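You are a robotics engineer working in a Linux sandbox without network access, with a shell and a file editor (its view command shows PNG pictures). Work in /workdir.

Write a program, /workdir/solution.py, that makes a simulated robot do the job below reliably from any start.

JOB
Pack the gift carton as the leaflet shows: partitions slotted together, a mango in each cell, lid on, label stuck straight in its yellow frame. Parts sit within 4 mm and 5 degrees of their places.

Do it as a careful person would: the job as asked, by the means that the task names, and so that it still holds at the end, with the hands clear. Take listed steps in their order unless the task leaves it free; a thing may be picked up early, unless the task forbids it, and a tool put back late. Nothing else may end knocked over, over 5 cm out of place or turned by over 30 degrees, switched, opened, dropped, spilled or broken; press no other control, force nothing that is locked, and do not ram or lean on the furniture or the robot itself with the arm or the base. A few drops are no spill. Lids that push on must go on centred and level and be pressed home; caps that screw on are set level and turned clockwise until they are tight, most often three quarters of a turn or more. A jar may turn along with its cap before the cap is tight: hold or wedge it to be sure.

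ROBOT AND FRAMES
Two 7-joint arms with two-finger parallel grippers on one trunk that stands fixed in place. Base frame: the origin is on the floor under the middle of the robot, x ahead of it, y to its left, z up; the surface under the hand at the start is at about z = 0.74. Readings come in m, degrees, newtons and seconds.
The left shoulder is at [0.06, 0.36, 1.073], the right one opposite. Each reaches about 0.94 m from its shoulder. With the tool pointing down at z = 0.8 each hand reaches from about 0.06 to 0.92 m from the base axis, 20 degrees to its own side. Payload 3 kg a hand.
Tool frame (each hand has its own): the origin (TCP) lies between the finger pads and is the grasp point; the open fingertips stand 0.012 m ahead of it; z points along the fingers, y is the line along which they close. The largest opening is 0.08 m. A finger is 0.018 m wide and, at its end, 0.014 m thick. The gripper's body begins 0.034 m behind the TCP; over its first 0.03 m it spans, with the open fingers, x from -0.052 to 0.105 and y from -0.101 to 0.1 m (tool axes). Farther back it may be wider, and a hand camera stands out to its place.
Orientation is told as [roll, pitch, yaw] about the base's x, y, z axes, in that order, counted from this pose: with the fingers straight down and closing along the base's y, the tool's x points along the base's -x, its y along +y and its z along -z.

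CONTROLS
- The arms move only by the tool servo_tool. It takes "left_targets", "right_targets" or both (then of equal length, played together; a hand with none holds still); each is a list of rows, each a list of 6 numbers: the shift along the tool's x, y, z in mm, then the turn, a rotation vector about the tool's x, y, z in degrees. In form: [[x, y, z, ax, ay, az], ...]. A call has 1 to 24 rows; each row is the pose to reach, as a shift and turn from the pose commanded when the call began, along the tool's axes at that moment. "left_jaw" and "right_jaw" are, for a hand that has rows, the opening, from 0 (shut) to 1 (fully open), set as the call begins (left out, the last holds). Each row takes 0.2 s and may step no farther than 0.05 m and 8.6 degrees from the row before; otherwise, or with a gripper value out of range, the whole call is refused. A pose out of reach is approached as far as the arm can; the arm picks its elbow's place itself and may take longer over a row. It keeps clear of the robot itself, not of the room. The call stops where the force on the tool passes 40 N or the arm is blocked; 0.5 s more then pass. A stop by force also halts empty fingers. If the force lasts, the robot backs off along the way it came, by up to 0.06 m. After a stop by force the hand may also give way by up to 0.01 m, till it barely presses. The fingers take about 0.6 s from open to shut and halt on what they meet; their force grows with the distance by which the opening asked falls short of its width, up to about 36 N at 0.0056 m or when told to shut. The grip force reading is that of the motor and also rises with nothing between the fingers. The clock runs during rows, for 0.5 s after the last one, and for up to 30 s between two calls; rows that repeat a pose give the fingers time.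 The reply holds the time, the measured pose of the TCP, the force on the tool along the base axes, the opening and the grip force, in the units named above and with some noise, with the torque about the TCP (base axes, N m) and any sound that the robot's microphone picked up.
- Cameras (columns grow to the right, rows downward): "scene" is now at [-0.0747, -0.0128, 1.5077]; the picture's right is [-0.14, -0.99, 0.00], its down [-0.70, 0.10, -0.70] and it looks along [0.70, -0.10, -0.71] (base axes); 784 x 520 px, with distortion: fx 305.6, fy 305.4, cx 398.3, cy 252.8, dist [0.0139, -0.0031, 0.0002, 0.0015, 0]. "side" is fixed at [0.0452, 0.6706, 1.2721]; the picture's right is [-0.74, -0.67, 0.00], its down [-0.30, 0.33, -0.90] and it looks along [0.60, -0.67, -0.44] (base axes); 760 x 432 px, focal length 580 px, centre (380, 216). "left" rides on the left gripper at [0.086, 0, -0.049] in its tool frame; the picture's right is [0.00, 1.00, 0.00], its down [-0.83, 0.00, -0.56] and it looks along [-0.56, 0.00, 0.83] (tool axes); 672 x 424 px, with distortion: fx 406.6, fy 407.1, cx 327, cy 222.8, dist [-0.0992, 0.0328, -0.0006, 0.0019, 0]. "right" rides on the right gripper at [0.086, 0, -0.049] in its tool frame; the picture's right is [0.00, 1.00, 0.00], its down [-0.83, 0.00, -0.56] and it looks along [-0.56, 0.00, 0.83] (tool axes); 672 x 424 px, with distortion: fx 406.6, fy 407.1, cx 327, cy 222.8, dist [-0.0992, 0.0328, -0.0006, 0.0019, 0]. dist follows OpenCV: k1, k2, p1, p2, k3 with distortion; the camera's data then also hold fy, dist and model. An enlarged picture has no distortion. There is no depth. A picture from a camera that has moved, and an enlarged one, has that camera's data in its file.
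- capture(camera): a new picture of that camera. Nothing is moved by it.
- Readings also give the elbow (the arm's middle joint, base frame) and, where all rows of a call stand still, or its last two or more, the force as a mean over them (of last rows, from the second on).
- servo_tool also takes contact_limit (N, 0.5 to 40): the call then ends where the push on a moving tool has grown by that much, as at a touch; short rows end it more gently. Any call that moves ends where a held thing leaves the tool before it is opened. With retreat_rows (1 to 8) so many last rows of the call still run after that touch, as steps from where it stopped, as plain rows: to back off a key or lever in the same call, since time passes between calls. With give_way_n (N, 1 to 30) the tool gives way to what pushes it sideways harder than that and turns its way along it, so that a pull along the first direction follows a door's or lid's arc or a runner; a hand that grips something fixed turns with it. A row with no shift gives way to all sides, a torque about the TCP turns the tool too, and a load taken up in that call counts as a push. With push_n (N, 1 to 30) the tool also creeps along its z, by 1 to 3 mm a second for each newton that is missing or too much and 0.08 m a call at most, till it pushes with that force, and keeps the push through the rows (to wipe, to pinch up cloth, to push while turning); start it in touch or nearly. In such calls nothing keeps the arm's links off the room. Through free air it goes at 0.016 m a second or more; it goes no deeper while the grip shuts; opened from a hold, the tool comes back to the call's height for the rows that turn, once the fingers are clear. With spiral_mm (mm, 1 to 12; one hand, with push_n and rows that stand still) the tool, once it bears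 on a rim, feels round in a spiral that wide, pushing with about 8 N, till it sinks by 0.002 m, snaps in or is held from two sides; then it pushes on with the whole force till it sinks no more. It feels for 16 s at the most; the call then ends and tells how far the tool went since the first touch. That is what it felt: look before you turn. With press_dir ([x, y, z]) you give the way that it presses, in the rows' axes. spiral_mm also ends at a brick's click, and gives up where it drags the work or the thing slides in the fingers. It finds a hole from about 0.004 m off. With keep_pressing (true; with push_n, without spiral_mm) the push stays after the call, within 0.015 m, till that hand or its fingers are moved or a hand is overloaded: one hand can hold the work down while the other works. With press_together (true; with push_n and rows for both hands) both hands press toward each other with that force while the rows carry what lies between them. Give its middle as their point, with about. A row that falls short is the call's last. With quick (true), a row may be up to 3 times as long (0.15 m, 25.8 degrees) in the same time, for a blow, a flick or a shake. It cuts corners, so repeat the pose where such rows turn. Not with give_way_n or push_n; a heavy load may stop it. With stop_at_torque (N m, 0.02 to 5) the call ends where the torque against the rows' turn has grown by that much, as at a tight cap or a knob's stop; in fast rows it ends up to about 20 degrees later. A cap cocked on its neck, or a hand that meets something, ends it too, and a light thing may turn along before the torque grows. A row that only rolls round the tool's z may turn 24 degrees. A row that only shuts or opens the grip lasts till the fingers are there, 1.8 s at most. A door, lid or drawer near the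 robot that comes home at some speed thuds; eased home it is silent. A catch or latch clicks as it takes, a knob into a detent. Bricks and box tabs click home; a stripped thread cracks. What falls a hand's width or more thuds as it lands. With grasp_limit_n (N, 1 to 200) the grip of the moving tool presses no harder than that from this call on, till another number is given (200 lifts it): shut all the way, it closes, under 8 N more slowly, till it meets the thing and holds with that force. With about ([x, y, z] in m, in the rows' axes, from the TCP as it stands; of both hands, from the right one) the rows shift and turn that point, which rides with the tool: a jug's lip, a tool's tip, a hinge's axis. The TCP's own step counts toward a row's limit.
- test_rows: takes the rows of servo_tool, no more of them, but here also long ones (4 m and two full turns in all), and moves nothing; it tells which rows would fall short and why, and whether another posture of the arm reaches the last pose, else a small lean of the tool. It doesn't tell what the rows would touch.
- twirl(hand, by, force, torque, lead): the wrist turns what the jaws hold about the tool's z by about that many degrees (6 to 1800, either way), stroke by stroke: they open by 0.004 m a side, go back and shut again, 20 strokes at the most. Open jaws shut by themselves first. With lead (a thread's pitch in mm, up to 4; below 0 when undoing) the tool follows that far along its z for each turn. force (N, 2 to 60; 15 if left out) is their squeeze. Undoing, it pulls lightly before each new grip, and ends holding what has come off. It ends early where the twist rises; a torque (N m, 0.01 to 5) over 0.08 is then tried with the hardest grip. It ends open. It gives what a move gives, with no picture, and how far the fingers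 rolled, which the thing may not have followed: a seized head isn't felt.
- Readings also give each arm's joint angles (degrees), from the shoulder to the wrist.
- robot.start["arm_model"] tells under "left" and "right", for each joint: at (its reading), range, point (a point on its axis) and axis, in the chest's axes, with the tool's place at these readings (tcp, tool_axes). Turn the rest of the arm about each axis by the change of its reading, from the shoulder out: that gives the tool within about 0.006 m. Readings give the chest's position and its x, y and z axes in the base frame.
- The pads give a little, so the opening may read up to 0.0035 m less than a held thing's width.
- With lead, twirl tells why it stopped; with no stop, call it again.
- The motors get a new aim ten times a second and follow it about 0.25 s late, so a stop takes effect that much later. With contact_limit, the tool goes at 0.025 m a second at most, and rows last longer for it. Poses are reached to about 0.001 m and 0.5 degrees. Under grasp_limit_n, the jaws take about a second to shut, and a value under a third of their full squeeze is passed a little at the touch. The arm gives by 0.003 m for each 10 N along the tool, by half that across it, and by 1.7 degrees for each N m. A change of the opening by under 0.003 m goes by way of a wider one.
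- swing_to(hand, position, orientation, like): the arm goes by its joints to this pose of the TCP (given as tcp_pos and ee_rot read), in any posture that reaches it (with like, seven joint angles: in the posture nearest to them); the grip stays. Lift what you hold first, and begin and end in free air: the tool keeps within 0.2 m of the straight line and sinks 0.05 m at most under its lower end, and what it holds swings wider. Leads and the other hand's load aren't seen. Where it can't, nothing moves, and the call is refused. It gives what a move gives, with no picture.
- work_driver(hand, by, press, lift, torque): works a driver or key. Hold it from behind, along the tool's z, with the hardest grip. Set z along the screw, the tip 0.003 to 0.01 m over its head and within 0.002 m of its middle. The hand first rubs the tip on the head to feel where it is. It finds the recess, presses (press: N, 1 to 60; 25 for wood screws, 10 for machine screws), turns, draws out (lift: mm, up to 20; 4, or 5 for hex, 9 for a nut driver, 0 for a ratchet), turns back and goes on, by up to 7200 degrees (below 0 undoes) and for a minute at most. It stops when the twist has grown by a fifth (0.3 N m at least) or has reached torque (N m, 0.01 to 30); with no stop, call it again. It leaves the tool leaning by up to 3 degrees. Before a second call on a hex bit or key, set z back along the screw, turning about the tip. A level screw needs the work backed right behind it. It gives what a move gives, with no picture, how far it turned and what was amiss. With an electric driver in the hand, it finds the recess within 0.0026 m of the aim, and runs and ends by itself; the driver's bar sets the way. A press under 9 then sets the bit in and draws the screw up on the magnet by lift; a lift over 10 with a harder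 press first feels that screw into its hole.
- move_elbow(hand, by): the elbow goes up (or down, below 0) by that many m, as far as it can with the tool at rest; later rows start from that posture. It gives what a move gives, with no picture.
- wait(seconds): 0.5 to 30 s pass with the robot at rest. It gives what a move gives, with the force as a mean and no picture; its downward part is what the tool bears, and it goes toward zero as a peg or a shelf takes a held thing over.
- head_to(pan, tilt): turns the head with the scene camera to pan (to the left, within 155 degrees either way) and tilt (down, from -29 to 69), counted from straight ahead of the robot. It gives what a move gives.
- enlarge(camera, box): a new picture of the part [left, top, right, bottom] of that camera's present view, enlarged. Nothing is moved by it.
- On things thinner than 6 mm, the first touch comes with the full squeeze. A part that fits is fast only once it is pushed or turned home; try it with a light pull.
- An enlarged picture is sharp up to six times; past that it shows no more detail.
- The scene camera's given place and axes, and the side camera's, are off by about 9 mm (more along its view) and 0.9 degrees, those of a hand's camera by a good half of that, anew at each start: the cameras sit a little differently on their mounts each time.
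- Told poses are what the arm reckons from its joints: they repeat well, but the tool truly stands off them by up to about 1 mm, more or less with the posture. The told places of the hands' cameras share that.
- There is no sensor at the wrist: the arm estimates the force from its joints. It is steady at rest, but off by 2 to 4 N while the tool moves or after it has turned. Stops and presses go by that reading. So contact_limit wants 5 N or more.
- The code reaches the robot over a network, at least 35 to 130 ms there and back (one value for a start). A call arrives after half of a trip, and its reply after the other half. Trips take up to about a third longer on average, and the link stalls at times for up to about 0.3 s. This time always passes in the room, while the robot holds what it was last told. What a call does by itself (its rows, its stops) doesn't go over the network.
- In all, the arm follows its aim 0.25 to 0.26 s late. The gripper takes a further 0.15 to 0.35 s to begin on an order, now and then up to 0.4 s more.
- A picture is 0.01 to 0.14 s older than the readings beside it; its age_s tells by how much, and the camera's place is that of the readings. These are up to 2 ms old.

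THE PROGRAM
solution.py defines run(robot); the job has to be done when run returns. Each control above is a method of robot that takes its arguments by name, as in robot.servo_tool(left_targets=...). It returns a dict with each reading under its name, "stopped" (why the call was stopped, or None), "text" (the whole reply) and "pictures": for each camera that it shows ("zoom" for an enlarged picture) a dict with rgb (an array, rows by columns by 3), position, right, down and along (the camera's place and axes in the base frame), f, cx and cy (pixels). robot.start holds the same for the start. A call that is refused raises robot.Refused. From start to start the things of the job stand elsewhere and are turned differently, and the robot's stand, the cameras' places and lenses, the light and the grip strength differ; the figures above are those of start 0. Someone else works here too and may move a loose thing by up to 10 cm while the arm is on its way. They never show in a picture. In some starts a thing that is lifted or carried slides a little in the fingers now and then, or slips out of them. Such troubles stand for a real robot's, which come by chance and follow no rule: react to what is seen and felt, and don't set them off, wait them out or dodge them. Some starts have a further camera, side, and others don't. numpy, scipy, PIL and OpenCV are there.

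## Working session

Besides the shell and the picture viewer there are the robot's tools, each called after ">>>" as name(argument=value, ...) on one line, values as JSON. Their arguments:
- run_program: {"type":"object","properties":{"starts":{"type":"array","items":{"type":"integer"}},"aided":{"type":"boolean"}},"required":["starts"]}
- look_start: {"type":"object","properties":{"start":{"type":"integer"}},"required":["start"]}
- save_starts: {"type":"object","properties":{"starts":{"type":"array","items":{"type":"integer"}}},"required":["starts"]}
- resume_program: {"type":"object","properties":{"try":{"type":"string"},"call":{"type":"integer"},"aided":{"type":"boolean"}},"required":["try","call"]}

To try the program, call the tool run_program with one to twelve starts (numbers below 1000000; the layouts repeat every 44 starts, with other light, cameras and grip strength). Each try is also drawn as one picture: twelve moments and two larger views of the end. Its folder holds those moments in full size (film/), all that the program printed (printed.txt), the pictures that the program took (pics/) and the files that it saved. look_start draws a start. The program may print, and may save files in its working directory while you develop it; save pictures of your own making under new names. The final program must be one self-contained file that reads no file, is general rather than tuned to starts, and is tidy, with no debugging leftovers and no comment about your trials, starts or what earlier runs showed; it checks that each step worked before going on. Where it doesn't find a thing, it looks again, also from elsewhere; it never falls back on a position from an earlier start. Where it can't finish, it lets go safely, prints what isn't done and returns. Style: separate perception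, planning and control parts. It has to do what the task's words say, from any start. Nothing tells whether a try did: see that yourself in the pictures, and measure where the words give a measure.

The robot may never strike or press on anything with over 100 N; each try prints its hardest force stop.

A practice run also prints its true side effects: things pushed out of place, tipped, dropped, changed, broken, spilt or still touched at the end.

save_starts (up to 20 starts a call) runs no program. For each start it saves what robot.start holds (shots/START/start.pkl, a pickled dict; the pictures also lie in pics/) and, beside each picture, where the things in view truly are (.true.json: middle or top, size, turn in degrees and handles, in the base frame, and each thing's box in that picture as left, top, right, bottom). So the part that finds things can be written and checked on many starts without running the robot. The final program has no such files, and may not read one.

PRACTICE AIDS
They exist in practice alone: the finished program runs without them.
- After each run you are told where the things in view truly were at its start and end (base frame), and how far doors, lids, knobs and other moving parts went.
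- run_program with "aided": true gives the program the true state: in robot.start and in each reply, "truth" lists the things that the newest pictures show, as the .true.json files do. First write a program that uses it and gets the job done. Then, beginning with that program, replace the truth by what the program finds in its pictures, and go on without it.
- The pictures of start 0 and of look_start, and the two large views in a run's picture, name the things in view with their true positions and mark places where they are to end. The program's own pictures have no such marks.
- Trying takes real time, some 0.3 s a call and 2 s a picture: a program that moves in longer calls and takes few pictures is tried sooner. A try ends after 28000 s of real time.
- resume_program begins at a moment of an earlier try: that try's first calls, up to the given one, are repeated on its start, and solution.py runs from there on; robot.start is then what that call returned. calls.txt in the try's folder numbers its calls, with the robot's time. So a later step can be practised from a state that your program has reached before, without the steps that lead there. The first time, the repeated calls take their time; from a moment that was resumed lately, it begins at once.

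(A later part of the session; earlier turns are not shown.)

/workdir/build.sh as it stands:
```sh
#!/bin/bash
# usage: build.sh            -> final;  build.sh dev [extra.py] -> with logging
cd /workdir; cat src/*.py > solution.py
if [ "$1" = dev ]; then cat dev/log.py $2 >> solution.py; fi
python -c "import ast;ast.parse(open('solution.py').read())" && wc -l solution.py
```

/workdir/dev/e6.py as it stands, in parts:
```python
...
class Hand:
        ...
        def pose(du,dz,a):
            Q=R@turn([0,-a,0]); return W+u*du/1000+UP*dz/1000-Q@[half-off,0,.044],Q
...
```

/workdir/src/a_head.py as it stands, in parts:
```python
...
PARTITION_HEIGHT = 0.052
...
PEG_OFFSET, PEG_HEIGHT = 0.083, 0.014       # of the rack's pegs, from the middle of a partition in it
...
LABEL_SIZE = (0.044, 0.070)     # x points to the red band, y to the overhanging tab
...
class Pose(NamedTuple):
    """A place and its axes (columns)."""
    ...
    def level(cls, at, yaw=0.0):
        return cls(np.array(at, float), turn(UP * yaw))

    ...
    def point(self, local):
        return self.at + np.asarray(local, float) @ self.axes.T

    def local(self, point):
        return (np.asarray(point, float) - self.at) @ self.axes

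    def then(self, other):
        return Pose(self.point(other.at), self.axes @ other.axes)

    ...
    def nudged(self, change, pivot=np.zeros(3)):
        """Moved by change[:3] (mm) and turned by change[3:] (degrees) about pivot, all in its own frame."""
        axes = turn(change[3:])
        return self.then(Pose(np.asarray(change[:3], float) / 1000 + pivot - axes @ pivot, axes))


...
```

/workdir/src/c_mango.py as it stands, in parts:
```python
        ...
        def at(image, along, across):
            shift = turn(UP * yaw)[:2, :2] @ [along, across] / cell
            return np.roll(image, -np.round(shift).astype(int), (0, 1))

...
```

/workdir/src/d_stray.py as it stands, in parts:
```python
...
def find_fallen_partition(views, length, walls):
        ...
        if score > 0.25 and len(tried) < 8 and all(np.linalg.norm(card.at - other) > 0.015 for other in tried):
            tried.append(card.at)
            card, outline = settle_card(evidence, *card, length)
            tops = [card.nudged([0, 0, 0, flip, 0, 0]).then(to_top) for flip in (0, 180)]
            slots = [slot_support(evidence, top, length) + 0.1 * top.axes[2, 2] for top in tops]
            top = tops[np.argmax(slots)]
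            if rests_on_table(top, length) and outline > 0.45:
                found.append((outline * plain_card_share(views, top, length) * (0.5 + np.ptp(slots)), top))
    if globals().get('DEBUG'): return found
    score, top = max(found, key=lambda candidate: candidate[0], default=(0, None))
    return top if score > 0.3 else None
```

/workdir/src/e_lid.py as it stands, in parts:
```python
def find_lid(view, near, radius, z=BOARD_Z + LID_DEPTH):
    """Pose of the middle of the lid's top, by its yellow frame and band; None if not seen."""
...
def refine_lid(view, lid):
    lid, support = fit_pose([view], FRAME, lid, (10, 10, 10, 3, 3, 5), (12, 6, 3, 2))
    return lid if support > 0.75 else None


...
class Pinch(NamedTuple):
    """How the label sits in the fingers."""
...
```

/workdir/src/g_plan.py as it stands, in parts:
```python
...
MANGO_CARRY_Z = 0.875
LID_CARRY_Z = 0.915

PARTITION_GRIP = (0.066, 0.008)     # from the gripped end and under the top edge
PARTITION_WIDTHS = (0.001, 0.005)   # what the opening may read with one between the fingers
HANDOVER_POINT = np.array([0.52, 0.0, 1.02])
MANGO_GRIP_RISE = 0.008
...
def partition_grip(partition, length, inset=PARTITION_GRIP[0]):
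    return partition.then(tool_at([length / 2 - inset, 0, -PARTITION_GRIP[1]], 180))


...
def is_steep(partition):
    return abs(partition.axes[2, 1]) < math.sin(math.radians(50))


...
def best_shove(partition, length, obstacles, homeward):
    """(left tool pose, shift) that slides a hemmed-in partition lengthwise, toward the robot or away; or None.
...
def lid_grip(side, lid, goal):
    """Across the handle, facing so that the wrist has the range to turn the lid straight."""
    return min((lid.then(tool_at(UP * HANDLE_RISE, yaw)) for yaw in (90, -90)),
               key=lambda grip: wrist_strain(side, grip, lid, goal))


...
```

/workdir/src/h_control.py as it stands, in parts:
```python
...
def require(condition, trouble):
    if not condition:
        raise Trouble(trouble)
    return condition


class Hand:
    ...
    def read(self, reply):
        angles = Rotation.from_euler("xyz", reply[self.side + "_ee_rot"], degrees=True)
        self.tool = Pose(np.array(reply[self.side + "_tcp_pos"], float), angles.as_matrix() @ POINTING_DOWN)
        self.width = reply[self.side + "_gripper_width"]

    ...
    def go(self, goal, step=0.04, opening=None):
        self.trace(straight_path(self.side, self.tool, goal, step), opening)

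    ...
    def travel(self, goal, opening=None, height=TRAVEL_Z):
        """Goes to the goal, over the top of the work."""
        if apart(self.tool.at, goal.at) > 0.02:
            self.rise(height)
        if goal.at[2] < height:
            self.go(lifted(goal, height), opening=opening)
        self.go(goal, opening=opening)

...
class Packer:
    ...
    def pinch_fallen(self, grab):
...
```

```bash
cd /workdir; sed -n 331,640p src/h_control.py; cat dev/log.py dev/x_drop.py dev/x_mango.py dev/x_part.py
```

```text
    def shove(self, hand, tool, shift, step):
        """Slides what the shut fingers meet, or bear on, at this tool pose."""
        hand.travel(tool.shifted(UP * 0.05), opening=0.0)
        bears = hand.feel(tool.shifted(-UP * 0.006), 5) > 0.0015
        limit = {"push_n": 6} if bears else {"contact_limit": 10}
        hand.follow(straight_path(hand.side, hand.tool, hand.tool.shifted(shift), step), **limit)
        hand.rise()

    def pinch_fallen(self, grab):
        hand = self.use(grab.side)
        hand.travel(grab.tool.shifted(UP * 0.06), opening=grab.opening)
        hand.take(grab.tool, 200, (PARTITION_WIDTHS[0], grab.opening - 0.006))
        hand.rise(step=0.01)
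        hand.shut(200, PARTITION_WIDTHS)
        hand.taken_at = grab.tool
        return hand, grab.inset

    def hand_over(self, grab, length):
        """Lifts a flat partition by its edges for the other hand to pinch; returns that hand and its inset."""
        giver = self.use(grab.side)
        taker = next(hand for hand in self.hands.values() if hand is not giver)
        giver.travel(grab.tool.shifted(UP * 0.05), opening=grab.opening)
        require(giver.feel(grab.tool, 6) < 0.008, "the fingers met something on their way down")
        giver.shut(20, (grab.width - 0.012, grab.width + 0.008))
        offer, pinch, inset = handover(grab, giver.tool.inverse().then(grab.partition), length)
        giver.rise(step=0.015)
        giver.rise(offer.at[2])
        giver.go(offer, 0.03)
        taker.go(pinch.nudged([0, 0, -60, 0, 0, 0]), opening=0.036)
        require(taker.feel(pinch, 8) < 0.004, "the other hand met something")
        taker.shut(200, (PARTITION_WIDTHS[0], 0.02))
        taker.taken_at = partition_grip(squaring_lane(self.rack), length, inset)
        giver.release(0.02)
        giver.go(giver.tool.nudged([0, 0, -70, 0, 0, 0]), 0.02)
        self.use(taker.side).go(tool_at(pinch.at, yaw_and_lean(taker.side, pinch)[0]))
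        return taker, inset

    def slot_in(self, hand, held, offset, length, wary):
        """Whether the held partition went down to its seat; a wary hand stops if it has slid in the fingers."""
        def entry():
            return [pose.then(held.inverse())
                    for pose in partition_entry(partition_seat(self.carton, offset, hand.side), length)]

        def has_slid(view):
            return wary and not corner_shows(view, hand.tool.then(held), length)

        hand.rise(step=0.02)
        if has_slid(hand.view()) or has_slid(self.carry_over_carton(hand, lambda: entry()[0])):
            return False
        first, *dip, home = entry()
        hand.settle(first)
        return not hand.follow(dip, contact_limit=20) and hand.feel(home, 6) < 0.011

    def square_partition(self, hand, length, inset=PARTITION_GRIP[0]):
        """Lets the held partition settle on the board between loose fingers and grips it anew."""
        lane = squaring_lane(self.rack)
        hand.lower(partition_grip(lane, length, inset), 18)
        hand.release(0.004)
        hand.go(lifted(hand.tool, partition_grip(lane, length).at[2]), 0.005)
        hand.go(hand.tool.nudged([1000 * (inset - PARTITION_GRIP[0]), 0, 0, 0, 0, 0]), 0.005)
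        for _ in range(3):
            standing = hand.tool.then(partition_grip(Pose.level(np.zeros(3)), length).inverse())
            partition = search_corner(hand.view(), standing, length)
            if not partition or apart(partition.at, standing.at) < 0.004:
                break
            hand.go(hand.tool.nudged([1000 * hand.tool.local(partition_grip(partition, length).at)[0], 0, 0, 0, 0, 0]), 0.005)
        hand.shut(200, PARTITION_WIDTHS)
        return between_fingers(hand.tool, partition or standing)

    def partition_is_in(self, hand, offset, length):
        view = self.look_at_carton(hand, -45 * OUTWARD[hand.side])
        return stands_at(view, partition_seat(self.carton, offset, hand.side), length)

    # ---- the mangoes ----

    def pack_mangoes(self):
        hand = self.use("left")
        for _ in range(3 * len(CELLS)):
            view = self.look_at_carton(hand)
            empty = [cell for cell in CELLS if not holds_mango(view, cell_pose(self.carton, cell))]
            astride = covers_walls(view, wall_tops(self.carton))
            if astride is not None:
                self.mangoes = find_mangoes(view, astride, 0.05, RIM_Z + 0.015) + self.mangoes
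            if not empty:
                return
            hand = self.pack_mango(empty)
        raise Trouble("cells stay empty")

    def loose_mangoes(self, view, spot, radius=0.22):
        return [mango for mango in find_mangoes(view, spot, radius) if not beside_carton(self.carton, mango.at, 0.01)]

    def pack_mango(self, empty):
        """Brings one more mango into a cell; returns the hand that did it."""
        def release():
            return leaned_over_walls(side, mango_release(side, self.carton, cell, stem > 0))

        self.mangoes = self.mangoes or self.search("a mango", self.loose_mangoes, self.bench.point([0, 0.33, -0.04]))
        cell = min(empty, key=lambda cell: side_for_cell(self.carton, cell) == "left")
        side = side_for_cell(self.carton, cell)
        self.mangoes.sort(key=lambda mango: (mango.at[2] < RIM_Z, apart(mango.at, SHOULDERS[side])))
        mango = self.mangoes.pop(self.setbacks // 2 % len(self.mangoes))
        if stretch(side, tool_at(mango.at + UP * MANGO_GRIP_RISE)) > REACH + 0.005:
            mango = self.bring_nearer(mango)
        hand = self.use(side)
        mango = self.take_mango(hand, mango)
        stem = hand.taken_at.axes[:, 0] @ mango.axes[:, 0] * -OUTWARD[side]
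        self.carry_over_carton(hand, release, MANGO_CARRY_Z)
        hand.go(release().shifted(UP * 0.04))
        require(hand.feel(release(), 8) < 0.003, "the mango met something over its cell")
        hand.go(release())
        hand.release(0.008)
        return hand

    def centre_mangoes(self):
        """Rolls back the mangoes that have rolled aside in their cells."""
        for _ in range(3):
            view = self.look_at_carton(self.use("left"))
            offsets = {cell: rolled_aside(view, cell_pose(self.carton, cell)) for cell in CELLS}
            astray = [cell for cell in CELLS if abs(offsets[cell]) > 0.0035]
            if not astray:
                return
            for cell in astray:
                hand, way = self.use(side_for_cell(self.carton, cell)), -offsets[cell] * self.carton.axes[:, 0]
                middle, yaw = cell_pose(self.carton, cell).at - way, self.carton.yaw - 90 * OUTWARD[hand.side]
                self.shove(hand, *mango_roll(hand.side, middle, yaw, way), 0.002)

    def bring_nearer(self, mango):
        """Lays a mango where either hand can take it upright; returns the pose of the one that then lies there."""
        hand = self.use(nearer_side(mango.at))
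        spots = handover_spots(self.carton)
        view = hand.look(spots[0].at + Y * 0.04, -90 * OUTWARD[hand.side])
        spot = next((spot for spot in spots if is_bare(view, spot, (0.045, 0.06))), None)
        if not spot:
            return require(self.loose_mangoes(view, spots[0].at, 0.14), "there is no room to lay it down")[0]
        self.take_mango(hand, mango)
        middle = spot.at + UP * MANGO_RISE
        hand.set_down(tool_at(middle + UP * MANGO_GRIP_RISE, spot.yaw - 90 * OUTWARD[hand.side]))
        return Pose.level(middle, spot.yaw - 90)

    def take_mango(self, hand, rough):
        """Grips a mango gently and lifts it; returns the pose it had."""
        for _ in range(4):
            mango = self.measure_mango(hand, rough)
            grip = mango_grip(hand.side, mango, self.carton)
            if not against_carton(grip, self.carton):
                hand.take(grip, 10, (0.04, 0.064))
                hand.rise(MANGO_CARRY_Z, 0.02)
                return mango
            way = way_off_carton(mango, self.carton)
            self.shove(hand, *mango_roll(hand.side, mango.at, yaw_and_lean(hand.side, grip)[0], way), 0.002)
            rough = mango.shifted(way)
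        raise Trouble("the mango stays against the carton")

    def measure_mango(self, hand, rough):
        """Its pose, from two close views; the hand ends over it, ready to grip."""
        def outline_from(rough, yaw, back):
            tool = tool_at(rough.at, yaw).then(Pose.level(back + Y * self.sidestep))
            hand.travel(leaned(hand.side, tool, rough.at), opening=MANGO_OPENING)
            view = hand.view()
            near = min(find_mangoes(view, rough.at, 0.05, rough.at[2]), default=None,
                       key=lambda mango: apart(mango.at, rough.at))
            return view, require(near and outline_mango(view, near), "the mango is not where it was")

        first_view, first = outline_from(rough, facing_yaw(hand.side, rough), (0.02, 0.07, -0.19))
        yaw, _ = yaw_and_lean(hand.side, mango_grip(hand.side, first, self.carton))
        second_view, second = outline_from(first, yaw, (0.008, 0, -0.17))
        return require(place_mango([first_view, second_view], [first, second]), "the mango has moved")

    # ---- the lid ----

    def close_lid(self):
        def lid_at_any_height(view, spot):
            lids = (find_lid(view, spot, 0.22, z) for z in (BOARD_Z + LID_DEPTH, CLOSED_Z, RIM_Z + LID_DEPTH))
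            return next(filter(None, lids), None)

        lid = self.search("the lid", lid_at_any_height, self.bench.point([-0.05, -0.33, -0.03]))
        hand = self.use("right" if lid.at[1] < self.carton.at[1] + 0.2 else "left")
        on_carton = beside_carton(self.carton, lid.at, 0.05)
        if on_carton and self.lid_is_home(hand):
            return
        if on_carton or lid_needs_two_turns(hand.side, lid, lid_seat(self.carton)):
            rest = lid_rest(self.carton)
            hand.set_down(rest.then(self.take_lid(hand, lid, rest).inverse()))
            lid = rest
        self.look_at_carton(hand)
        seat = lid_seat(self.carton)
        held = self.take_lid(hand, lid, seat)
        before = locate_held_lid(hand.view(), hand.tool.then(held))
        before = before and hand.tool.inverse().then(before)
        hand.rise(LID_CARRY_Z, 0.02)
        hand.travel(lid_entry(seat)[0].then(held.inverse()).shifted(UP * 0.02), height=LID_CARRY_Z)
        now = before and locate_held_lid(hand.view(), hand.tool.then(before))
        if now:
            slide = hand.tool.then(before).inverse().then(now)
            if np.linalg.norm(slide.at) > 0.004 or slide.tilt > 2:
                held = held.then(slide)
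        entry = [pose.then(held.inverse()) for pose in lid_entry(seat)]
        hand.settle(entry[0])
        require(not hand.follow(entry[1:], contact_limit=15), "it caught on the rim")
        require(hand.feel(seat.nudged([-0.6, 0.6, -6, 0, 0, 0]).then(held.inverse()), 10) < 0.011, "it did not go down")
        hand.release(0.025)
        require(self.lid_is_home(hand), "it is not home")

    def take_lid(self, hand, lid, goal):
        """Grips the handle so that the lid can be brought to the goal; returns its pose in the hand."""
        for _ in range(3):
            hand.travel(lid_grip(hand.side, lid, goal).nudged([10 + 500 * self.sidestep, 0, -100, 0, 0, 0]), opening=0.04)
            view, last = hand.view(), lid
            lid = require(refine_lid(view, last) or find_lid(view, last.at, 0.15, last.at[2]), "the lid is not where it was")
            if apart(lid.at, last.at) < 0.01:
                break
        grip = lid_grip(hand.side, lid, goal)
        hand.take(grip, 200, (0.008, 0.02))
        held = grip.inverse().then(lid)
        return held.shifted(grip.local(hand.tool.at) * [-1, 0, -1])

    def lid_is_home(self, hand):
        seat = lid_seat(self.carton)
        view = hand.look(seat.point([FRAME_OFFSET, self.sidestep, 0]), seat.yaw, 0.2)
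        lid = self.lid = refine_lid(view, seat) or find_lid(view, seat.at, 0.15, CLOSED_Z)
        return lid and abs(lid.at[2] - CLOSED_Z) < 0.004 and lid.tilt < 1.5 and abs(wrap(lid.yaw - seat.yaw)) < 45

    # ---- the label ----

    def stick_label(self):
        hand = self.use("right")
        place, label = self.look_at_frame(hand)
        if not label:
            self.lay_label(hand, place, self.show_label(hand, self.take_label(hand)))
            place, label = self.look_at_frame(hand)
            require(label, "it does not lie on the lid")
        presses = label_presses(label)
        hand.travel(presses[0].shifted(UP * 0.02), opening=0.0)
        for press in presses:
            hand.go(press.shifted(UP * 0.008))
            hand.feel(press.shifted(-UP * 0.004), 6)
            hand.go(press.shifted(UP * 0.008))
        place, label = self.look_at_frame(hand)
        off = place.inverse().then(require(label, "it does not lie on the lid"))
        print(f"The label is {1000 * apart(off.at, np.zeros(3)):.1f} mm and {abs(off.yaw):.1f} degrees off its place.")
        require(apart(off.at, np.zeros(3)) < 0.004 and abs(off.yaw) < 5, "it is not straight in its frame")

    def look_at_frame(self, hand):
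        """The label's place on the lid, and the label if it lies there."""
        view = hand.look(self.lid.point([FRAME_OFFSET, self.sidestep, 0]), self.lid.yaw, 0.2)
        self.follow_lid(view)
        place = self.lid.then(Pose.level(FRAME_OFFSET * X))
        return place, find_label(view, place.at, 0.04, CLOSED_Z + 0.0005, LABEL)

    def follow_lid(self, view):
        """Brings the closed lid's pose up to date."""
        lid, support = fit_pose([view], FRAME, level_at(self.lid, CLOSED_Z), ON_LEVEL, (16, 8, 4, 2))
        if support < 0.5:
            lid = require(find_lid(view, self.lid.at, 0.15, CLOSED_Z), "the frame does not show")
        self.lid = level_at(lid, CLOSED_Z)

    def take_label(self, hand):
        """Lifts the label's tab, pinches it and peels the label off; returns the tool's skew."""
        def on_stand(view, spot, radius=0.15):
            return find_label(view, spot, radius, LABEL_Z, LABEL_CLEAR_OF_STAND)

        label = self.search("the label", on_stand, self.bench.point([0.12, -0.3, 0]), 0.3)
        self.use(hand.side)
        view = hand.look(label.point(Y * self.sidestep / 2), label.yaw, 0.2)
        label = require(on_stand(view, label.at, 0.05), "the label is not where it was")
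        skew = label_skew(hand.side, label)
        scoop = label_scoop(label, skew, 0.052)
        hand.go(scoop[0].shifted(UP * 0.05), opening=0.052)
        hand.settle(scoop[0])
        hand.trace(scoop[1:])
        for opening in (0.04, 0.03, 0.02, 0.01, 0.0):
            hand.follow([label_pinch(label, skew, opening)] * 2, opening, grasp_limit_n=15)
        hand.taken_at, hand.least_width = hand.tool, -math.inf      # too thin to show in the opening
        hand.go(hand.tool.shifted(label.axes @ [0, -0.02, 0.05]), 0.005)
        hand.rise()
        return skew

    def show_label(self, hand, skew):
        """Shows the held label to the other hand's camera; returns the pinch."""
        other = self.hands["left"]
        hand.go(label_showing(self.lid))
        view = other.look(hand.tool.point(UP * 0.035), -90, 0.3)
        other.park()
        return require(locate_held_label(view, hand.tool, skew), "it is not in the fingers")

    def lay_label(self, hand, place, pinch):
        """Rolls the label on; while its end lands off the line, takes it up again and aims that much aside."""
        hand.go(label_roll_on(place, pinch)[0].shifted(UP * 0.08))
        for tolerance in (0.0015, 0.002, 0.0025, math.inf):
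            path = label_roll_on(place, pinch)
            hand.settle(path[0].shifted(UP * 0.008))
            hand.trace([path[0].shifted(UP * 0.003), path[0], *path])
            landed = locate_landed_label(hand.view(), self.lid)
            miss = landed and landed.shifted(Y * LABEL_DRAG)
            print('miss', miss and (miss.at[:2] * 1000).round(1), miss and round(miss.yaw, 1))
            if not miss or max(np.linalg.norm(miss.at), abs(miss.yaw) * 0.0006) < tolerance:
                break
            hand.trace([*path[::-1], *(path[0].shifted(UP * rise) for rise in (0.004, 0.008, 0.015))])
            aim = self.lid.inverse().then(place).then(miss.inverse())
            self.follow_lid(hand.view())
            place = self.lid.then(aim)
        hand.taken_at = None
        for opening, pose in label_release(place, pinch):
            hand.trace([pose] * 2, opening)
        hand.go(hand.tool.shifted(UP * 0.03), 0.005)


def run(robot):
    Packer(robot).run()


# ---- dev logging ----
import pickle, sys as _sys
class _Spy:
    def __init__(s, robot):
        s.robot = robot; s.start = robot.start; s.Refused = robot.Refused; s.log = []; s.pics = []; s.last = robot.start; s.note('start', robot.start)
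    def where(s):
        f = _sys._getframe(); out = []
        while f:
            if f.f_code.co_filename == _Spy.where.__code__.co_filename and f.f_code.co_name not in ('where', 'call', 'run', 'attempt', 'persist', '<lambda>', 'servo', 'follow', 'trace'): out.append(f.f_code.co_name)
            f = f.f_back
        return '/'.join(out[::-1])
    def note(s, tag, r): s.log.append((tag, {k: v for k, v in r.items() if k not in ('pictures', 'arm_model')}))
    def __getattr__(s, name):
        def call(**kw):
            r = getattr(s.robot, name)(**kw); tag = s.where(); s.note(tag, r)
            if name == 'capture':
                cam = kw['camera']; p = dict(r['pictures'][cam]); p['rgb'] = cv2.imencode('.png', p['rgb'])[1]; h = s.packer.hands[cam]
                s.pics.append(dict(tag=tag, cam=cam, pic=p, p=h.tool.at, R=h.tool.axes, w=h.width, truth=r.get('truth', []), mount=h.mount, call=len(s.log) - 1, carton=s.packer.carton and tuple(s.packer.carton)))
            return r
        return call
def run(robot):
    spy = _Spy(robot); spy.packer = Packer(spy)
    try: _main(spy.packer)
    finally:
        pickle.dump(spy.log, open('log.pkl', 'wb')); pickle.dump(spy.pics, open('pics.pkl', 'wb'))
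def _main(packer): packer.run()
class _Dropped(Exception): pass
def _arm(packer, T):
    """drop whatever is held after T seconds of carrying"""
    state = dict(t=0.0, on=True)
    for hand in packer.hands.values():
        def servo(poses, opening=None, hand=hand, **kw):
            if state['on'] and hand.taken_at is not None:
                dur = 0.2 * len(poses)
                if state['t'] + dur > T:
                    k = int((T - state['t']) / 0.2); state['on'] = False
                    if k: Hand.servo(hand, poses[:k], opening, **kw)
                    hand.taken_at = None
                    Hand.servo(hand, (poses[k:] + [poses[-1]] * 3)[:4], hand.width + 0.014, **kw)
                    raise Trouble('dropped by test')
                state['t'] += dur
            return Hand.servo(hand, poses, opening, **kw)
        hand.servo = servo
    return state
def _rng(packer, salt=0):
    s = packer.robot.start
    return np.random.default_rng([salt, int(s['pictures']['scene']['rgb'][::7, ::7].sum())])
def _main(packer):
    rng = _rng(packer, _SALT); packer.get_bearings()
    for o in SEATS:
        if not packer.persist(f'{o}', lambda: packer.fit_partition(o), 6): return
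    take = packer.take_mango; n = [0]
    def take_mango(hand, rough):
        n[0] += 1
        if n[0] in (1, 4, 7):
            T = rng.uniform(0.8, 6.0); print(f'mango drop T{T:.1f} at call', len(packer.robot.log)); _arm(packer, T)
        return take(hand, rough)
    packer.take_mango = take_mango
    if not packer.persist('mangoes', packer.pack_mangoes, 12): return
    packer.persist('centre', packer.centre_mangoes, 3)
    T = rng.uniform(0.8, 7.0); print(f'lid drop T{T:.1f} at call', len(packer.robot.log)); _arm(packer, T)
    print('lid', packer.persist('lid', packer.close_lid, 6))
def _main(packer):
    rng = _rng(packer, _SALT); packer.get_bearings()
    for o in SEATS:
        T = rng.uniform(0.6, 4.2); _arm(packer, T)
        ok = packer.persist(f'{o} T{T:.1f}', lambda: packer.fit_partition(o), 4)
        print('OK' if ok else 'FAILED', len(packer.robot.log))
        if not ok: break
```

```bash
cd /workdir; cat dev/ed.py; cp -r src dev/src_041b; python - <<'E'
import re
def sub(f,a,b):
    s=open(f).read(); assert s.count(a)==1,(f,a,s.count(a)); open(f,'w').write(s.replace(a,b))
f='src/h_control.py'
s=open(f).read()
s='\n'.join(l for l in s.split('\n') if not re.match(r"\s*print\('(miss|stray|grab|shove)'",l))
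open(f,'w').write(s)
sub('src/d_stray.py',"    if globals().get('DEBUG'): return found\n","")
sub(f,"    def pinch_fallen(self, grab):\n",'    def pinch_fallen(self, grab):\n        """Lifts a steep partition by its top; returns the hand and its inset."""\n')
E
awk 'length>120{print FILENAME":"FNR": "length": "$0}' src/*.py; python -m pyflakes --version 2>/dev/null; ./build.sh; python - <<'E'
import ast,re
s=open('/workdir/solution.py').read()
t=ast.parse(s)
names=[]
for n in ast.walk(t):
    if isinstance(n,(ast.FunctionDef,ast.ClassDef)): names.append(n.name)
for n in t.body:
    if isinstance(n,ast.Assign):
        for x in ast.walk(n.targets[0]):
            if isinstance(x,ast.Name): names.append(x.id)
for n in sorted(set(names)):
    if len(re.findall(r'\b'+n+r'\b',s))<2: print('unused',n)
E
```

```text
def sub(f,a,b):
    f='/workdir/src/'+f; s=open(f).read(); assert s.count(a)==1,(f,a,s.count(a)); open(f,'w').write(s.replace(a,b))
def between(f,a,b,new):
    f='/workdir/src/'+f; s=open(f).read(); assert s.count(a)==1,(f,a,s.count(a)); i=s.index(a); j=s.index(b,i+1) if b else len(s); open(f,'w').write(s[:i]+new+s[j:])
src/d_partition.py:71: 128:     return pose.then(Pose.level(np.array([np.argmax(fading), column, 0]) * cell - [*half, 0])) if fading.max() > 0.005 else None
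src/e_lid.py:58: 124:     return Pinch(along + LABEL_SIZE[1] / 2, -aside, math.degrees(math.atan2(ahead[0], ahead[2]))) if support > 0.6 else None
src/g_plan.py:146: 124:     pegs = [rack.point([[x, y, PEG_HEIGHT - PARTITION_HEIGHT] for y in (0.008, -0.078)]) for x in (PEG_OFFSET, -PEG_OFFSET)]
src/g_plan.py:204: 136:     insets = (0.066, 0.055, 0.08, 0.04, 0.095, 0.11, 0.026, 0.014) if is_steep(partition) else (0.045, 0.035, 0.06, 0.025, 0.075, 0.014)
src/h_control.py:217: 121:             for yaw, aside, distance in ((50, 0, 0.35), (0, 0.1, 0.38), (0, -0.1, 0.38), (-45, 0, 0.36), (-90, 0, 0.33)):
src/h_control.py:324: 121:             tool, shift = require(best_shove(partition, length, obstacles, homeward), "there is no room for the fingers")
src/h_control.py:395: 126:             hand.go(hand.tool.nudged([1000 * hand.tool.local(partition_grip(partition, length).at)[0], 0, 0, 0, 0, 0]), 0.005)
src/h_control.py:536: 122:             hand.travel(lid_grip(hand.side, lid, goal).nudged([10 + 500 * self.sidestep, 0, -100, 0, 0, 0]), opening=0.04)
src/h_control.py:538: 125:             lid = require(refine_lid(view, last) or find_lid(view, last.at, 0.15, last.at[2]), "the lid is not where it was")
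1886 solution.py
```

```bash
cd /workdir/dev; python - <<'E'
from ed import *
sub('d_partition.py',"    return pose.then(Pose.level(np.array([np.argmax(fading), column, 0]) * cell - [*half, 0])) if fading.max() > 0.005 else None\n",
"    shift = np.array([np.argmax(fading), column, 0]) * cell - [*half, 0]\n    return pose.then(Pose.level(shift)) if fading.max() > 0.005 else None\n")
sub('e_lid.py',"    return Pinch(along + LABEL_SIZE[1] / 2, -aside, math.degrees(math.atan2(ahead[0], ahead[2]))) if support > 0.6 else None\n",
"    pinch = Pinch(along + LABEL_SIZE[1] / 2, -aside, math.degrees(math.atan2(ahead[0], ahead[2])))\n    return pinch if support > 0.6 else None\n")
sub('g_plan.py',"    pegs = [rack.point([[x, y, PEG_HEIGHT - PARTITION_HEIGHT] for y in (0.008, -0.078)]) for x in (PEG_OFFSET, -PEG_OFFSET)]\n",
"    pegs = [rack.point([[x, y, PEG_HEIGHT - PARTITION_HEIGHT] for y in (0.008, -0.078)])\n            for x in (PEG_OFFSET, -PEG_OFFSET)]\n")
sub('g_plan.py',"    insets = (0.066, 0.055, 0.08, 0.04, 0.095, 0.11, 0.026, 0.014) if is_steep(partition) else (0.045, 0.035, 0.06, 0.025, 0.075, 0.014)\n",
"    insets = PINCH_INSETS if is_steep(partition) else SPAN_INSETS\n")
sub('g_plan.py',"HANDOVER_POINT =","PINCH_INSETS = (0.066, 0.055, 0.08, 0.04, 0.095, 0.11, 0.026, 0.014)    # from a fallen one's end, the best first\nSPAN_INSETS = (0.045, 0.035, 0.06, 0.025, 0.075, 0.014)\nHANDOVER_POINT =")
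sub('g_plan.py',"LID_CARRY_Z = 0.915\n","LID_CARRY_Z = 0.915\n\n# (yaw, offset along y, distance) of the looks at the carton that tell how a camera sits on its hand\nCALIBRATION_LOOKS = ((50, 0, 0.35), (0, 0.1, 0.38), (0, -0.1, 0.38), (-45, 0, 0.36), (-90, 0, 0.33))\n")
sub('h_control.py',"in ((50, 0, 0.35), (0, 0.1, 0.38), (0, -0.1, 0.38), (-45, 0, 0.36), (-90, 0, 0.33)):","in CALIBRATION_LOOKS:")
sub('h_control.py','''            tool, shift = require(best_shove(partition, length, obstacles, homeward), "there is no room for the fingers")\n''',
'''            tool, shift = require(best_shove(partition, length, obstacles, homeward), "the fingers have no room")\n''')
sub('h_control.py',"            hand.go(hand.tool.nudged([1000 * hand.tool.local(partition_grip(partition, length).at)[0], 0, 0, 0, 0, 0]), 0.005)\n",
"            along = hand.tool.local(partition_grip(partition, length).at)[0]\n            hand.go(hand.tool.nudged([1000 * along, 0, 0, 0, 0, 0]), 0.005)\n")
sub('h_control.py','''            hand.travel(lid_grip(hand.side, lid, goal).nudged([10 + 500 * self.sidestep, 0, -100, 0, 0, 0]), opening=0.04)
            view, last = hand.view(), lid
            lid = require(refine_lid(view, last) or find_lid(view, last.at, 0.15, last.at[2]), "the lid is not where it was")
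''','''            over = lid_grip(hand.side, lid, goal).nudged([10 + 500 * self.sidestep, 0, -100, 0, 0, 0])
            hand.travel(over, opening=0.04)
            view, last = hand.view(), lid
            lid = refine_lid(view, last) or find_lid(view, last.at, 0.15, last.at[2])
            require(lid, "the lid is not where it was")
''')
E
cd ..; awk 'length>120{print FILENAME":"FNR": "length": "$0}' src/*.py; ./build.sh
```

```text
1897 solution.py
```

>>> run_program(starts=[100,101,102,103,104,105,106,107])

```text
start 100: the program ran to its end; ended at 528 s after 355 calls; force stops 0; side effects: none; picture: runs/042_start100/film.png
truly, at the start (base frame, m): two-slot partition middle [0.695, 0.155, 0.774], turned 0.0 degrees; one-slot partition middle [0.695, 0.19, 0.774], turned 0.0 degrees; one-slot partition middle [0.695, 0.225, 0.774], turned 0.0 degrees; gift mango middle [0.585, 0.295, 0.773], turned 2.0 degrees; gift mango middle [0.586, 0.394, 0.773], turned 175.0 degrees; gift mango middle [0.7, 0.302, 0.772], turned -4.0 degrees; gift mango middle [0.703, 0.385, 0.773], turned 1.0 degrees; gift mango middle [0.821, 0.304, 0.773], turned -178.0 degrees; gift mango middle [0.82, 0.385, 0.773], turned -4.0 degrees; carton lid middle [0.582, -0.379, 0.773], turned 57.0 degrees; class label middle [0.847, -0.31, 0.808], turned -90.0 degrees; gift carton middle [0.695, -0.01, 0.779], turned -90.0 degrees; gift carton board middle [0.695, -0.01, 0.774], turned -90.0 degrees; folded orange t-shirt middle [0.694, 0.607, 0.769], turned -89.0 degrees; folded orange t-shirt middle [0.688, 0.613, 0.75], turned -91.0 degrees
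truly, at the end (base frame, m): two-slot partition middle [0.693, -0.009, 0.778], turned 0.0 degrees; one-slot partition middle [0.734, -0.009, 0.778], turned -90.0 degrees; one-slot partition middle [0.652, -0.009, 0.778], turned -90.0 degrees; gift mango middle [0.775, -0.067, 0.777], turned -90.0 degrees; gift mango middle [0.777, 0.049, 0.777], turned -91.0 degrees; gift mango middle [0.694, 0.048, 0.776], turned -90.0 degrees; gift mango middle [0.694, -0.068, 0.777], turned -92.0 degrees; gift mango middle [0.611, 0.049, 0.777], turned -91.0 degrees; gift mango middle [0.611, -0.067, 0.777], turned -93.0 degrees; carton lid middle [0.694, -0.008, 0.81], turned -90.0 degrees; class label middle [0.626, -0.008, 0.813], turned -90.0 degrees; folded orange t-shirt middle [0.694, 0.607, 0.769], turned -89.0 degrees; folded orange t-shirt middle [0.688, 0.613, 0.75], turned -91.0 degrees
The label is 1.3 mm and 0.1 degrees off its place.
The carton is packed.

start 101: the program ran to its end; ended at 500 s after 322 calls; force stops 0; side effects: none; picture: runs/042_start101/film.png
truly, at the start (base frame, m): two-slot partition middle [0.645, 0.105, 0.774], turned 0.0 degrees; one-slot partition middle [0.645, 0.14, 0.774], turned 0.0 degrees; one-slot partition middle [0.645, 0.175, 0.774], turned 0.0 degrees; gift mango middle [0.535, 0.245, 0.773], turned 2.0 degrees; gift mango middle [0.536, 0.344, 0.773], turned 175.0 degrees; gift mango middle [0.65, 0.252, 0.772], turned -4.0 degrees; gift mango middle [0.653, 0.335, 0.773], turned 1.0 degrees; gift mango middle [0.771, 0.254, 0.773], turned -178.0 degrees; gift mango middle [0.77, 0.335, 0.773], turned -4.0 degrees; carton lid middle [0.533, -0.363, 0.774], turned -78.0 degrees; class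 label middle [0.797, -0.36, 0.808], turned -90.0 degrees; gift carton middle [0.645, -0.06, 0.779], turned -90.0 degrees; gift carton board middle [0.645, -0.06, 0.774], turned -90.0 degrees; folded orange t-shirt middle [0.644, 0.557, 0.769], turned -89.0 degrees; folded orange t-shirt middle [0.638, 0.563, 0.75], turned -91.0 degrees; gift carton leaflet middle [0.943, -0.087, 0.873], turned -91.0 degrees
truly, at the end (base frame, m): two-slot partition middle [0.646, -0.06, 0.778], turned 0.0 degrees; one-slot partition middle [0.688, -0.06, 0.778], turned -90.0 degrees; one-slot partition middle [0.604, -0.059, 0.778], turned -90.0 degrees; gift mango middle [0.73, -0.12, 0.777], turned -92.0 degrees; gift mango middle [0.73, -0.003, 0.777], turned -91.0 degrees; gift mango middle [0.647, 0.0, 0.776], turned -90.0 degrees; gift mango middle [0.646, -0.123, 0.777], turned -92.0 degrees; gift mango middle [0.564, -0.002, 0.777], turned -91.0 degrees; gift mango middle [0.564, -0.117, 0.777], turned -92.0 degrees; carton lid middle [0.647, -0.058, 0.81], turned -90.0 degrees; class label middle [0.582, -0.055, 0.813], turned -91.0 degrees; folded orange t-shirt middle [0.644, 0.557, 0.769], turned -89.0 degrees; folded orange t-shirt middle [0.638, 0.563, 0.75], turned -91.0 degrees
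The label is 3.2 mm and 1.0 degrees off its place.
The carton is packed.

start 102: the program ran to its end; ended at 557 s after 346 calls; force stops 3, the hardest at 58 N; side effects: none; picture: runs/042_start102/film.png
truly, at the start (base frame, m): two-slot partition middle [0.645, 0.205, 0.774], turned 0.0 degrees; one-slot partition middle [0.645, 0.24, 0.774], turned 0.0 degrees; one-slot partition middle [0.645, 0.275, 0.774], turned 0.0 degrees; gift mango middle [0.535, 0.345, 0.773], turned 2.0 degrees; gift mango middle [0.536, 0.444, 0.773], turned 175.0 degrees; gift mango middle [0.65, 0.352, 0.772], turned -4.0 degrees; gift mango middle [0.653, 0.435, 0.773], turned 1.0 degrees; gift mango middle [0.771, 0.355, 0.773], turned -178.0 degrees; gift mango middle [0.77, 0.436, 0.773], turned -4.0 degrees; carton lid middle [0.64, -0.338, 0.774], turned -3.0 degrees; class label middle [0.797, -0.26, 0.808], turned -90.0 degrees; gift carton middle [0.645, 0.04, 0.779], turned -90.0 degrees; gift carton board middle [0.645, 0.04, 0.774], turned -90.0 degrees; folded orange t-shirt middle [0.643, 0.658, 0.769], turned -89.0 degrees; folded orange t-shirt middle [0.637, 0.663, 0.75], turned -91.0 degrees
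truly, at the end (base frame, m): two-slot partition middle [0.642, 0.034, 0.778], turned -1.0 degrees; one-slot partition middle [0.684, 0.034, 0.778], turned -91.0 degrees; one-slot partition middle [0.601, 0.035, 0.778], turned -91.0 degrees; gift mango middle [0.725, -0.029, 0.777], turned -94.0 degrees; gift mango middle [0.728, 0.091, 0.777], turned 90.0 degrees; gift mango middle [0.64, -0.023, 0.777], turned -91.0 degrees; gift mango middle [0.644, 0.09, 0.777], turned -93.0 degrees; gift mango middle [0.561, 0.093, 0.777], turned -93.0 degrees; gift mango middle [0.559, -0.022, 0.777], turned -93.0 degrees; carton lid middle [0.642, 0.034, 0.81], turned -91.0 degrees; class label middle [0.798, -0.3, 0.808], turned -88.0 degrees; folded orange t-shirt middle [0.643, 0.658, 0.769], turned -89.0 degrees; folded orange t-shirt middle [0.637, 0.663, 0.75], turned -91.0 degrees
the label: it is not in the fingers
the label: it is not in the fingers
the label: the right arm was stopped: stopped in row 2 (right hand): the force on the tool passed its limit at 58 N (the readings are from after the stop); the commanded pose is now the measured one
the label: the right arm was stopped: stopped in row 2 (right hand): the force on the tool passed its limit at 48 N (the readings are from after the stop); the commanded pose is now the measured one
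Not done: the label

start 103: the program ran to its end; ended at 498 s after 321 calls; force stops 0; side effects: none; picture: runs/042_start103/film.png
truly, at the start (base frame, m): two-slot partition middle [0.645, 0.005, 0.774], turned 0.0 degrees; one-slot partition middle [0.645, 0.04, 0.774], turned 0.0 degrees; one-slot partition middle [0.645, 0.075, 0.774], turned 0.0 degrees; gift mango middle [0.535, 0.145, 0.773], turned 2.0 degrees; gift mango middle [0.536, 0.244, 0.773], turned 175.0 degrees; gift mango middle [0.65, 0.152, 0.772], turned -4.0 degrees; gift mango middle [0.653, 0.235, 0.773], turned 1.0 degrees; gift mango middle [0.771, 0.154, 0.773], turned -178.0 degrees; gift mango middle [0.77, 0.235, 0.773], turned -4.0 degrees; carton lid middle [0.596, -0.505, 0.774], turned -101.0 degrees; class label middle [0.797, -0.46, 0.808], turned -90.0 degrees; gift carton middle [0.645, -0.16, 0.779], turned -90.0 degrees; gift carton board middle [0.645, -0.16, 0.774], turned -90.0 degrees; gift carton leaflet middle [0.941, -0.145, 0.873], turned -91.0 degrees; folded orange t-shirt middle [0.644, 0.457, 0.769], turned -89.0 degrees; folded orange t-shirt middle [0.638, 0.463, 0.75], turned -91.0 degrees
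truly, at the end (base frame, m): two-slot partition middle [0.645, -0.161, 0.778], turned 0.0 degrees; one-slot partition middle [0.687, -0.161, 0.778], turned 90.0 degrees; one-slot partition middle [0.604, -0.161, 0.778], turned -90.0 degrees; gift mango middle [0.729, -0.221, 0.777], turned -90.0 degrees; gift mango middle [0.729, -0.105, 0.777], turned -90.0 degrees; gift mango middle [0.645, -0.22, 0.776], turned -90.0 degrees; gift mango middle [0.645, -0.108, 0.777], turned -92.0 degrees; gift mango middle [0.563, -0.102, 0.777], turned -91.0 degrees; gift mango middle [0.563, -0.218, 0.777], turned -91.0 degrees; carton lid middle [0.644, -0.159, 0.81], turned -90.0 degrees; class label middle [0.576, -0.161, 0.813], turned -91.0 degrees; folded orange t-shirt middle [0.644, 0.457, 0.769], turned -89.0 degrees; folded orange t-shirt middle [0.638, 0.463, 0.75], turned -91.0 degrees
The label is 2.2 mm and 0.4 degrees off its place.
The carton is packed.

start 104: the program ran to its end; ended at 525 s after 358 calls; force stops 0; side effects: none; picture: runs/042_start104/film.png
truly, at the start (base frame, m): two-slot partition middle [0.695, 0.155, 0.774], turned 0.0 degrees; one-slot partition middle [0.695, 0.19, 0.774], turned 0.0 degrees; one-slot partition middle [0.695, 0.225, 0.774], turned 0.0 degrees; gift mango middle [0.585, 0.295, 0.773], turned 2.0 degrees; gift mango middle [0.586, 0.394, 0.773], turned 175.0 degrees; gift mango middle [0.487, 0.152, 0.767], turned 173.0 degrees; gift mango middle [0.703, 0.385, 0.773], turned 1.0 degrees; gift mango middle [0.821, 0.304, 0.773], turned -178.0 degrees; gift mango middle [0.82, 0.385, 0.773], turned -4.0 degrees; carton lid middle [0.648, -0.332, 0.774], turned 111.0 degrees;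 class label middle [0.847, -0.31, 0.808], turned -90.0 degrees; gift carton middle [0.695, -0.01, 0.779], turned -90.0 degrees; gift carton board middle [0.695, -0.01, 0.774], turned -90.0 degrees
truly, at the end (base frame, m): two-slot partition middle [0.694, -0.008, 0.778], turned 0.0 degrees; one-slot partition middle [0.736, -0.008, 0.778], turned -90.0 degrees; one-slot partition middle [0.653, -0.008, 0.778], turned -90.0 degrees; gift mango middle [0.778, -0.068, 0.777], turned -87.0 degrees; gift mango middle [0.777, 0.05, 0.777], turned -91.0 degrees; gift mango middle [0.611, 0.058, 0.776], turned -89.0 degrees; gift mango middle [0.695, -0.065, 0.777], turned -91.0 degrees; gift mango middle [0.611, -0.067, 0.777], turned -89.0 degrees; gift mango middle [0.694, 0.049, 0.777], turned -92.0 degrees; carton lid middle [0.695, -0.007, 0.81], turned -90.0 degrees; class label middle [0.628, -0.007, 0.813], turned -91.0 degrees; folded orange t-shirt middle [0.694, 0.607, 0.769], turned -89.0 degrees; folded orange t-shirt middle [0.688, 0.613, 0.75], turned -91.0 degrees
The label is 1.8 mm and 0.5 degrees off its place.
The carton is packed.

start 105: the program ran to its end; ended at 613 s after 419 calls; force stops 0; side effects: none; picture: runs/042_start105/film.png
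truly, at the start (base frame, m): two-slot partition middle [0.645, 0.005, 0.774], turned 0.0 degrees; one-slot partition middle [0.645, 0.04, 0.774], turned 0.0 degrees; one-slot partition middle [0.645, 0.075, 0.774], turned 0.0 degrees; gift mango middle [0.535, 0.145, 0.773], turned 2.0 degrees; gift mango middle [0.536, 0.244, 0.773], turned 175.0 degrees; gift mango middle [0.65, 0.152, 0.772], turned -4.0 degrees; gift mango middle [0.653, 0.235, 0.773], turned 1.0 degrees; gift mango middle [0.771, 0.154, 0.773], turned -178.0 degrees; gift mango middle [0.77, 0.235, 0.773], turned -4.0 degrees; carton lid middle [0.519, -0.509, 0.773], turned -119.0 degrees; class label middle [0.797, -0.46, 0.808], turned -90.0 degrees; folded orange t-shirt middle [0.644, 0.457, 0.769], turned -89.0 degrees; folded orange t-shirt middle [0.638, 0.463, 0.75], turned -91.0 degrees; gift carton middle [0.645, -0.16, 0.779], turned -90.0 degrees; gift carton board middle [0.645, -0.16, 0.774], turned -90.0 degrees; gift carton leaflet middle [0.948, -0.184, 0.873], turned -90.0 degrees
truly, at the end (base frame, m): two-slot partition middle [0.645, -0.159, 0.778], turned 0.0 degrees; one-slot partition middle [0.686, -0.16, 0.778], turned 90.0 degrees; one-slot partition middle [0.603, -0.159, 0.778], turned -90.0 degrees; gift mango middle [0.727, -0.22, 0.777], turned -90.0 degrees; gift mango middle [0.728, -0.104, 0.777], turned -91.0 degrees; gift mango middle [0.643, -0.216, 0.776], turned -89.0 degrees; gift mango middle [0.645, -0.1, 0.777], turned -92.0 degrees; gift mango middle [0.562, -0.104, 0.777], turned -91.0 degrees; gift mango middle [0.561, -0.221, 0.777], turned -91.0 degrees; carton lid middle [0.646, -0.158, 0.81], turned -90.0 degrees; class label middle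 [0.581, -0.163, 0.813], turned -91.0 degrees; folded orange t-shirt middle [0.644, 0.457, 0.769], turned -89.0 degrees; folded orange t-shirt middle [0.638, 0.463, 0.75], turned -91.0 degrees
The label is 5.7 mm and 0.3 degrees off its place.
the label: it is not straight in its frame
The label is 5.7 mm and 0.3 degrees off its place.
the label: it is not straight in its frame
The label is 8.1 mm and 0.2 degrees off its place.
the label: it is not straight in its frame
The label is 5.7 mm and 0.3 degrees off its place.
the label: it is not straight in its frame
Not done: the label

start 106: the program ran to its end; ended at 506 s after 342 calls; force stops 0; side effects: none; picture: runs/042_start106/film.png
truly, at the start (base frame, m): two-slot partition middle [0.695, 0.155, 0.774], turned 0.0 degrees; one-slot partition middle [0.695, 0.19, 0.774], turned 0.0 degrees; one-slot partition middle [0.695, 0.225, 0.774], turned 0.0 degrees; gift mango middle [0.585, 0.295, 0.773], turned 2.0 degrees; gift mango middle [0.586, 0.394, 0.773], turned 175.0 degrees; gift mango middle [0.7, 0.302, 0.772], turned -4.0 degrees; gift mango middle [0.703, 0.385, 0.773], turned 1.0 degrees; gift mango middle [0.821, 0.304, 0.773], turned -178.0 degrees; gift mango middle [0.82, 0.385, 0.773], turned -4.0 degrees; carton lid middle [0.681, -0.311, 0.774], turned 91.0 degrees; class label middle [0.847, -0.31, 0.808], turned -90.0 degrees; gift carton middle [0.695, -0.01, 0.779], turned -90.0 degrees; gift carton board middle [0.695, -0.01, 0.774], turned -90.0 degrees; folded orange t-shirt middle [0.694, 0.607, 0.769], turned -89.0 degrees; folded orange t-shirt middle [0.688, 0.613, 0.75], turned -91.0 degrees
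truly, at the end (base frame, m): two-slot partition middle [0.692, -0.01, 0.778], turned 0.0 degrees; one-slot partition middle [0.734, -0.01, 0.778], turned -90.0 degrees; one-slot partition middle [0.651, -0.01, 0.778], turned -90.0 degrees; gift mango middle [0.775, -0.069, 0.777], turned -88.0 degrees; gift mango middle [0.774, 0.046, 0.777], turned -91.0 degrees; gift mango middle [0.692, 0.049, 0.776], turned -90.0 degrees; gift mango middle [0.692, -0.069, 0.777], turned -92.0 degrees; gift mango middle [0.609, 0.048, 0.777], turned -92.0 degrees; gift mango middle [0.611, -0.069, 0.777], turned -92.0 degrees; carton lid middle [0.694, -0.01, 0.81], turned -90.0 degrees; class label middle [0.625, -0.01, 0.813], turned -95.0 degrees; folded orange t-shirt middle [0.694, 0.607, 0.769], turned -89.0 degrees; folded orange t-shirt middle [0.688, 0.613, 0.75], turned -91.0 degrees
The label is 2.3 mm and 4.9 degrees off its place.
The carton is packed.

start 107: the program ran to its end; ended at 669 s after 422 calls; force stops 1, the hardest at 40 N; side effects: none; picture: runs/042_start107/film.png
truly, at the start (base frame, m): two-slot partition middle [0.645, 0.155, 0.774], turned 0.0 degrees; one-slot partition middle [0.645, 0.19, 0.774], turned 0.0 degrees; one-slot partition middle [0.645, 0.225, 0.774], turned 0.0 degrees; gift mango middle [0.535, 0.295, 0.773], turned 2.0 degrees; gift mango middle [0.536, 0.394, 0.773], turned 175.0 degrees; gift mango middle [0.65, 0.302, 0.772], turned -4.0 degrees; gift mango middle [0.653, 0.385, 0.773], turned 1.0 degrees; gift mango middle [0.771, 0.304, 0.773], turned -178.0 degrees; gift mango middle [0.77, 0.385, 0.773], turned -4.0 degrees; carton lid middle [0.555, -0.313, 0.774], turned -158.0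 degrees; class label middle [0.797, -0.31, 0.808], turned -90.0 degrees; gift carton middle [0.645, -0.01, 0.779], turned -90.0 degrees; gift carton board middle [0.645, -0.01, 0.774], turned -90.0 degrees; folded orange t-shirt middle [0.644, 0.607, 0.769], turned -89.0 degrees; folded orange t-shirt middle [0.638, 0.613, 0.75], turned -91.0 degrees; gift carton leaflet middle [0.935, -0.01, 0.873], turned -90.0 degrees
truly, at the end (base frame, m): two-slot partition middle [0.643, -0.011, 0.778], turned 0.0 degrees; one-slot partition middle [0.684, -0.012, 0.778], turned -90.0 degrees; one-slot partition middle [0.602, -0.012, 0.778], turned -90.0 degrees; gift mango middle [0.725, -0.07, 0.777], turned -90.0 degrees; gift mango middle [0.725, 0.046, 0.777], turned -90.0 degrees; gift mango middle [0.642, 0.047, 0.776], turned -89.0 degrees; gift mango middle [0.643, -0.07, 0.777], turned -90.0 degrees; gift mango middle [0.56, 0.046, 0.777], turned -90.0 degrees; gift mango middle [0.56, -0.071, 0.777], turned -91.0 degrees; carton lid middle [0.642, -0.01, 0.81], turned -90.0 degrees; class label middle [0.575, -0.012, 0.813], turned -90.0 degrees; folded orange t-shirt middle [0.644, 0.607, 0.769], turned -89.0 degrees; folded orange t-shirt middle [0.638, 0.613, 0.75], turned -91.0 degrees
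the far cross partition: it slipped out of the fingers
The label is 2.2 mm and 0.4 degrees off its place.
The carton is packed.
```

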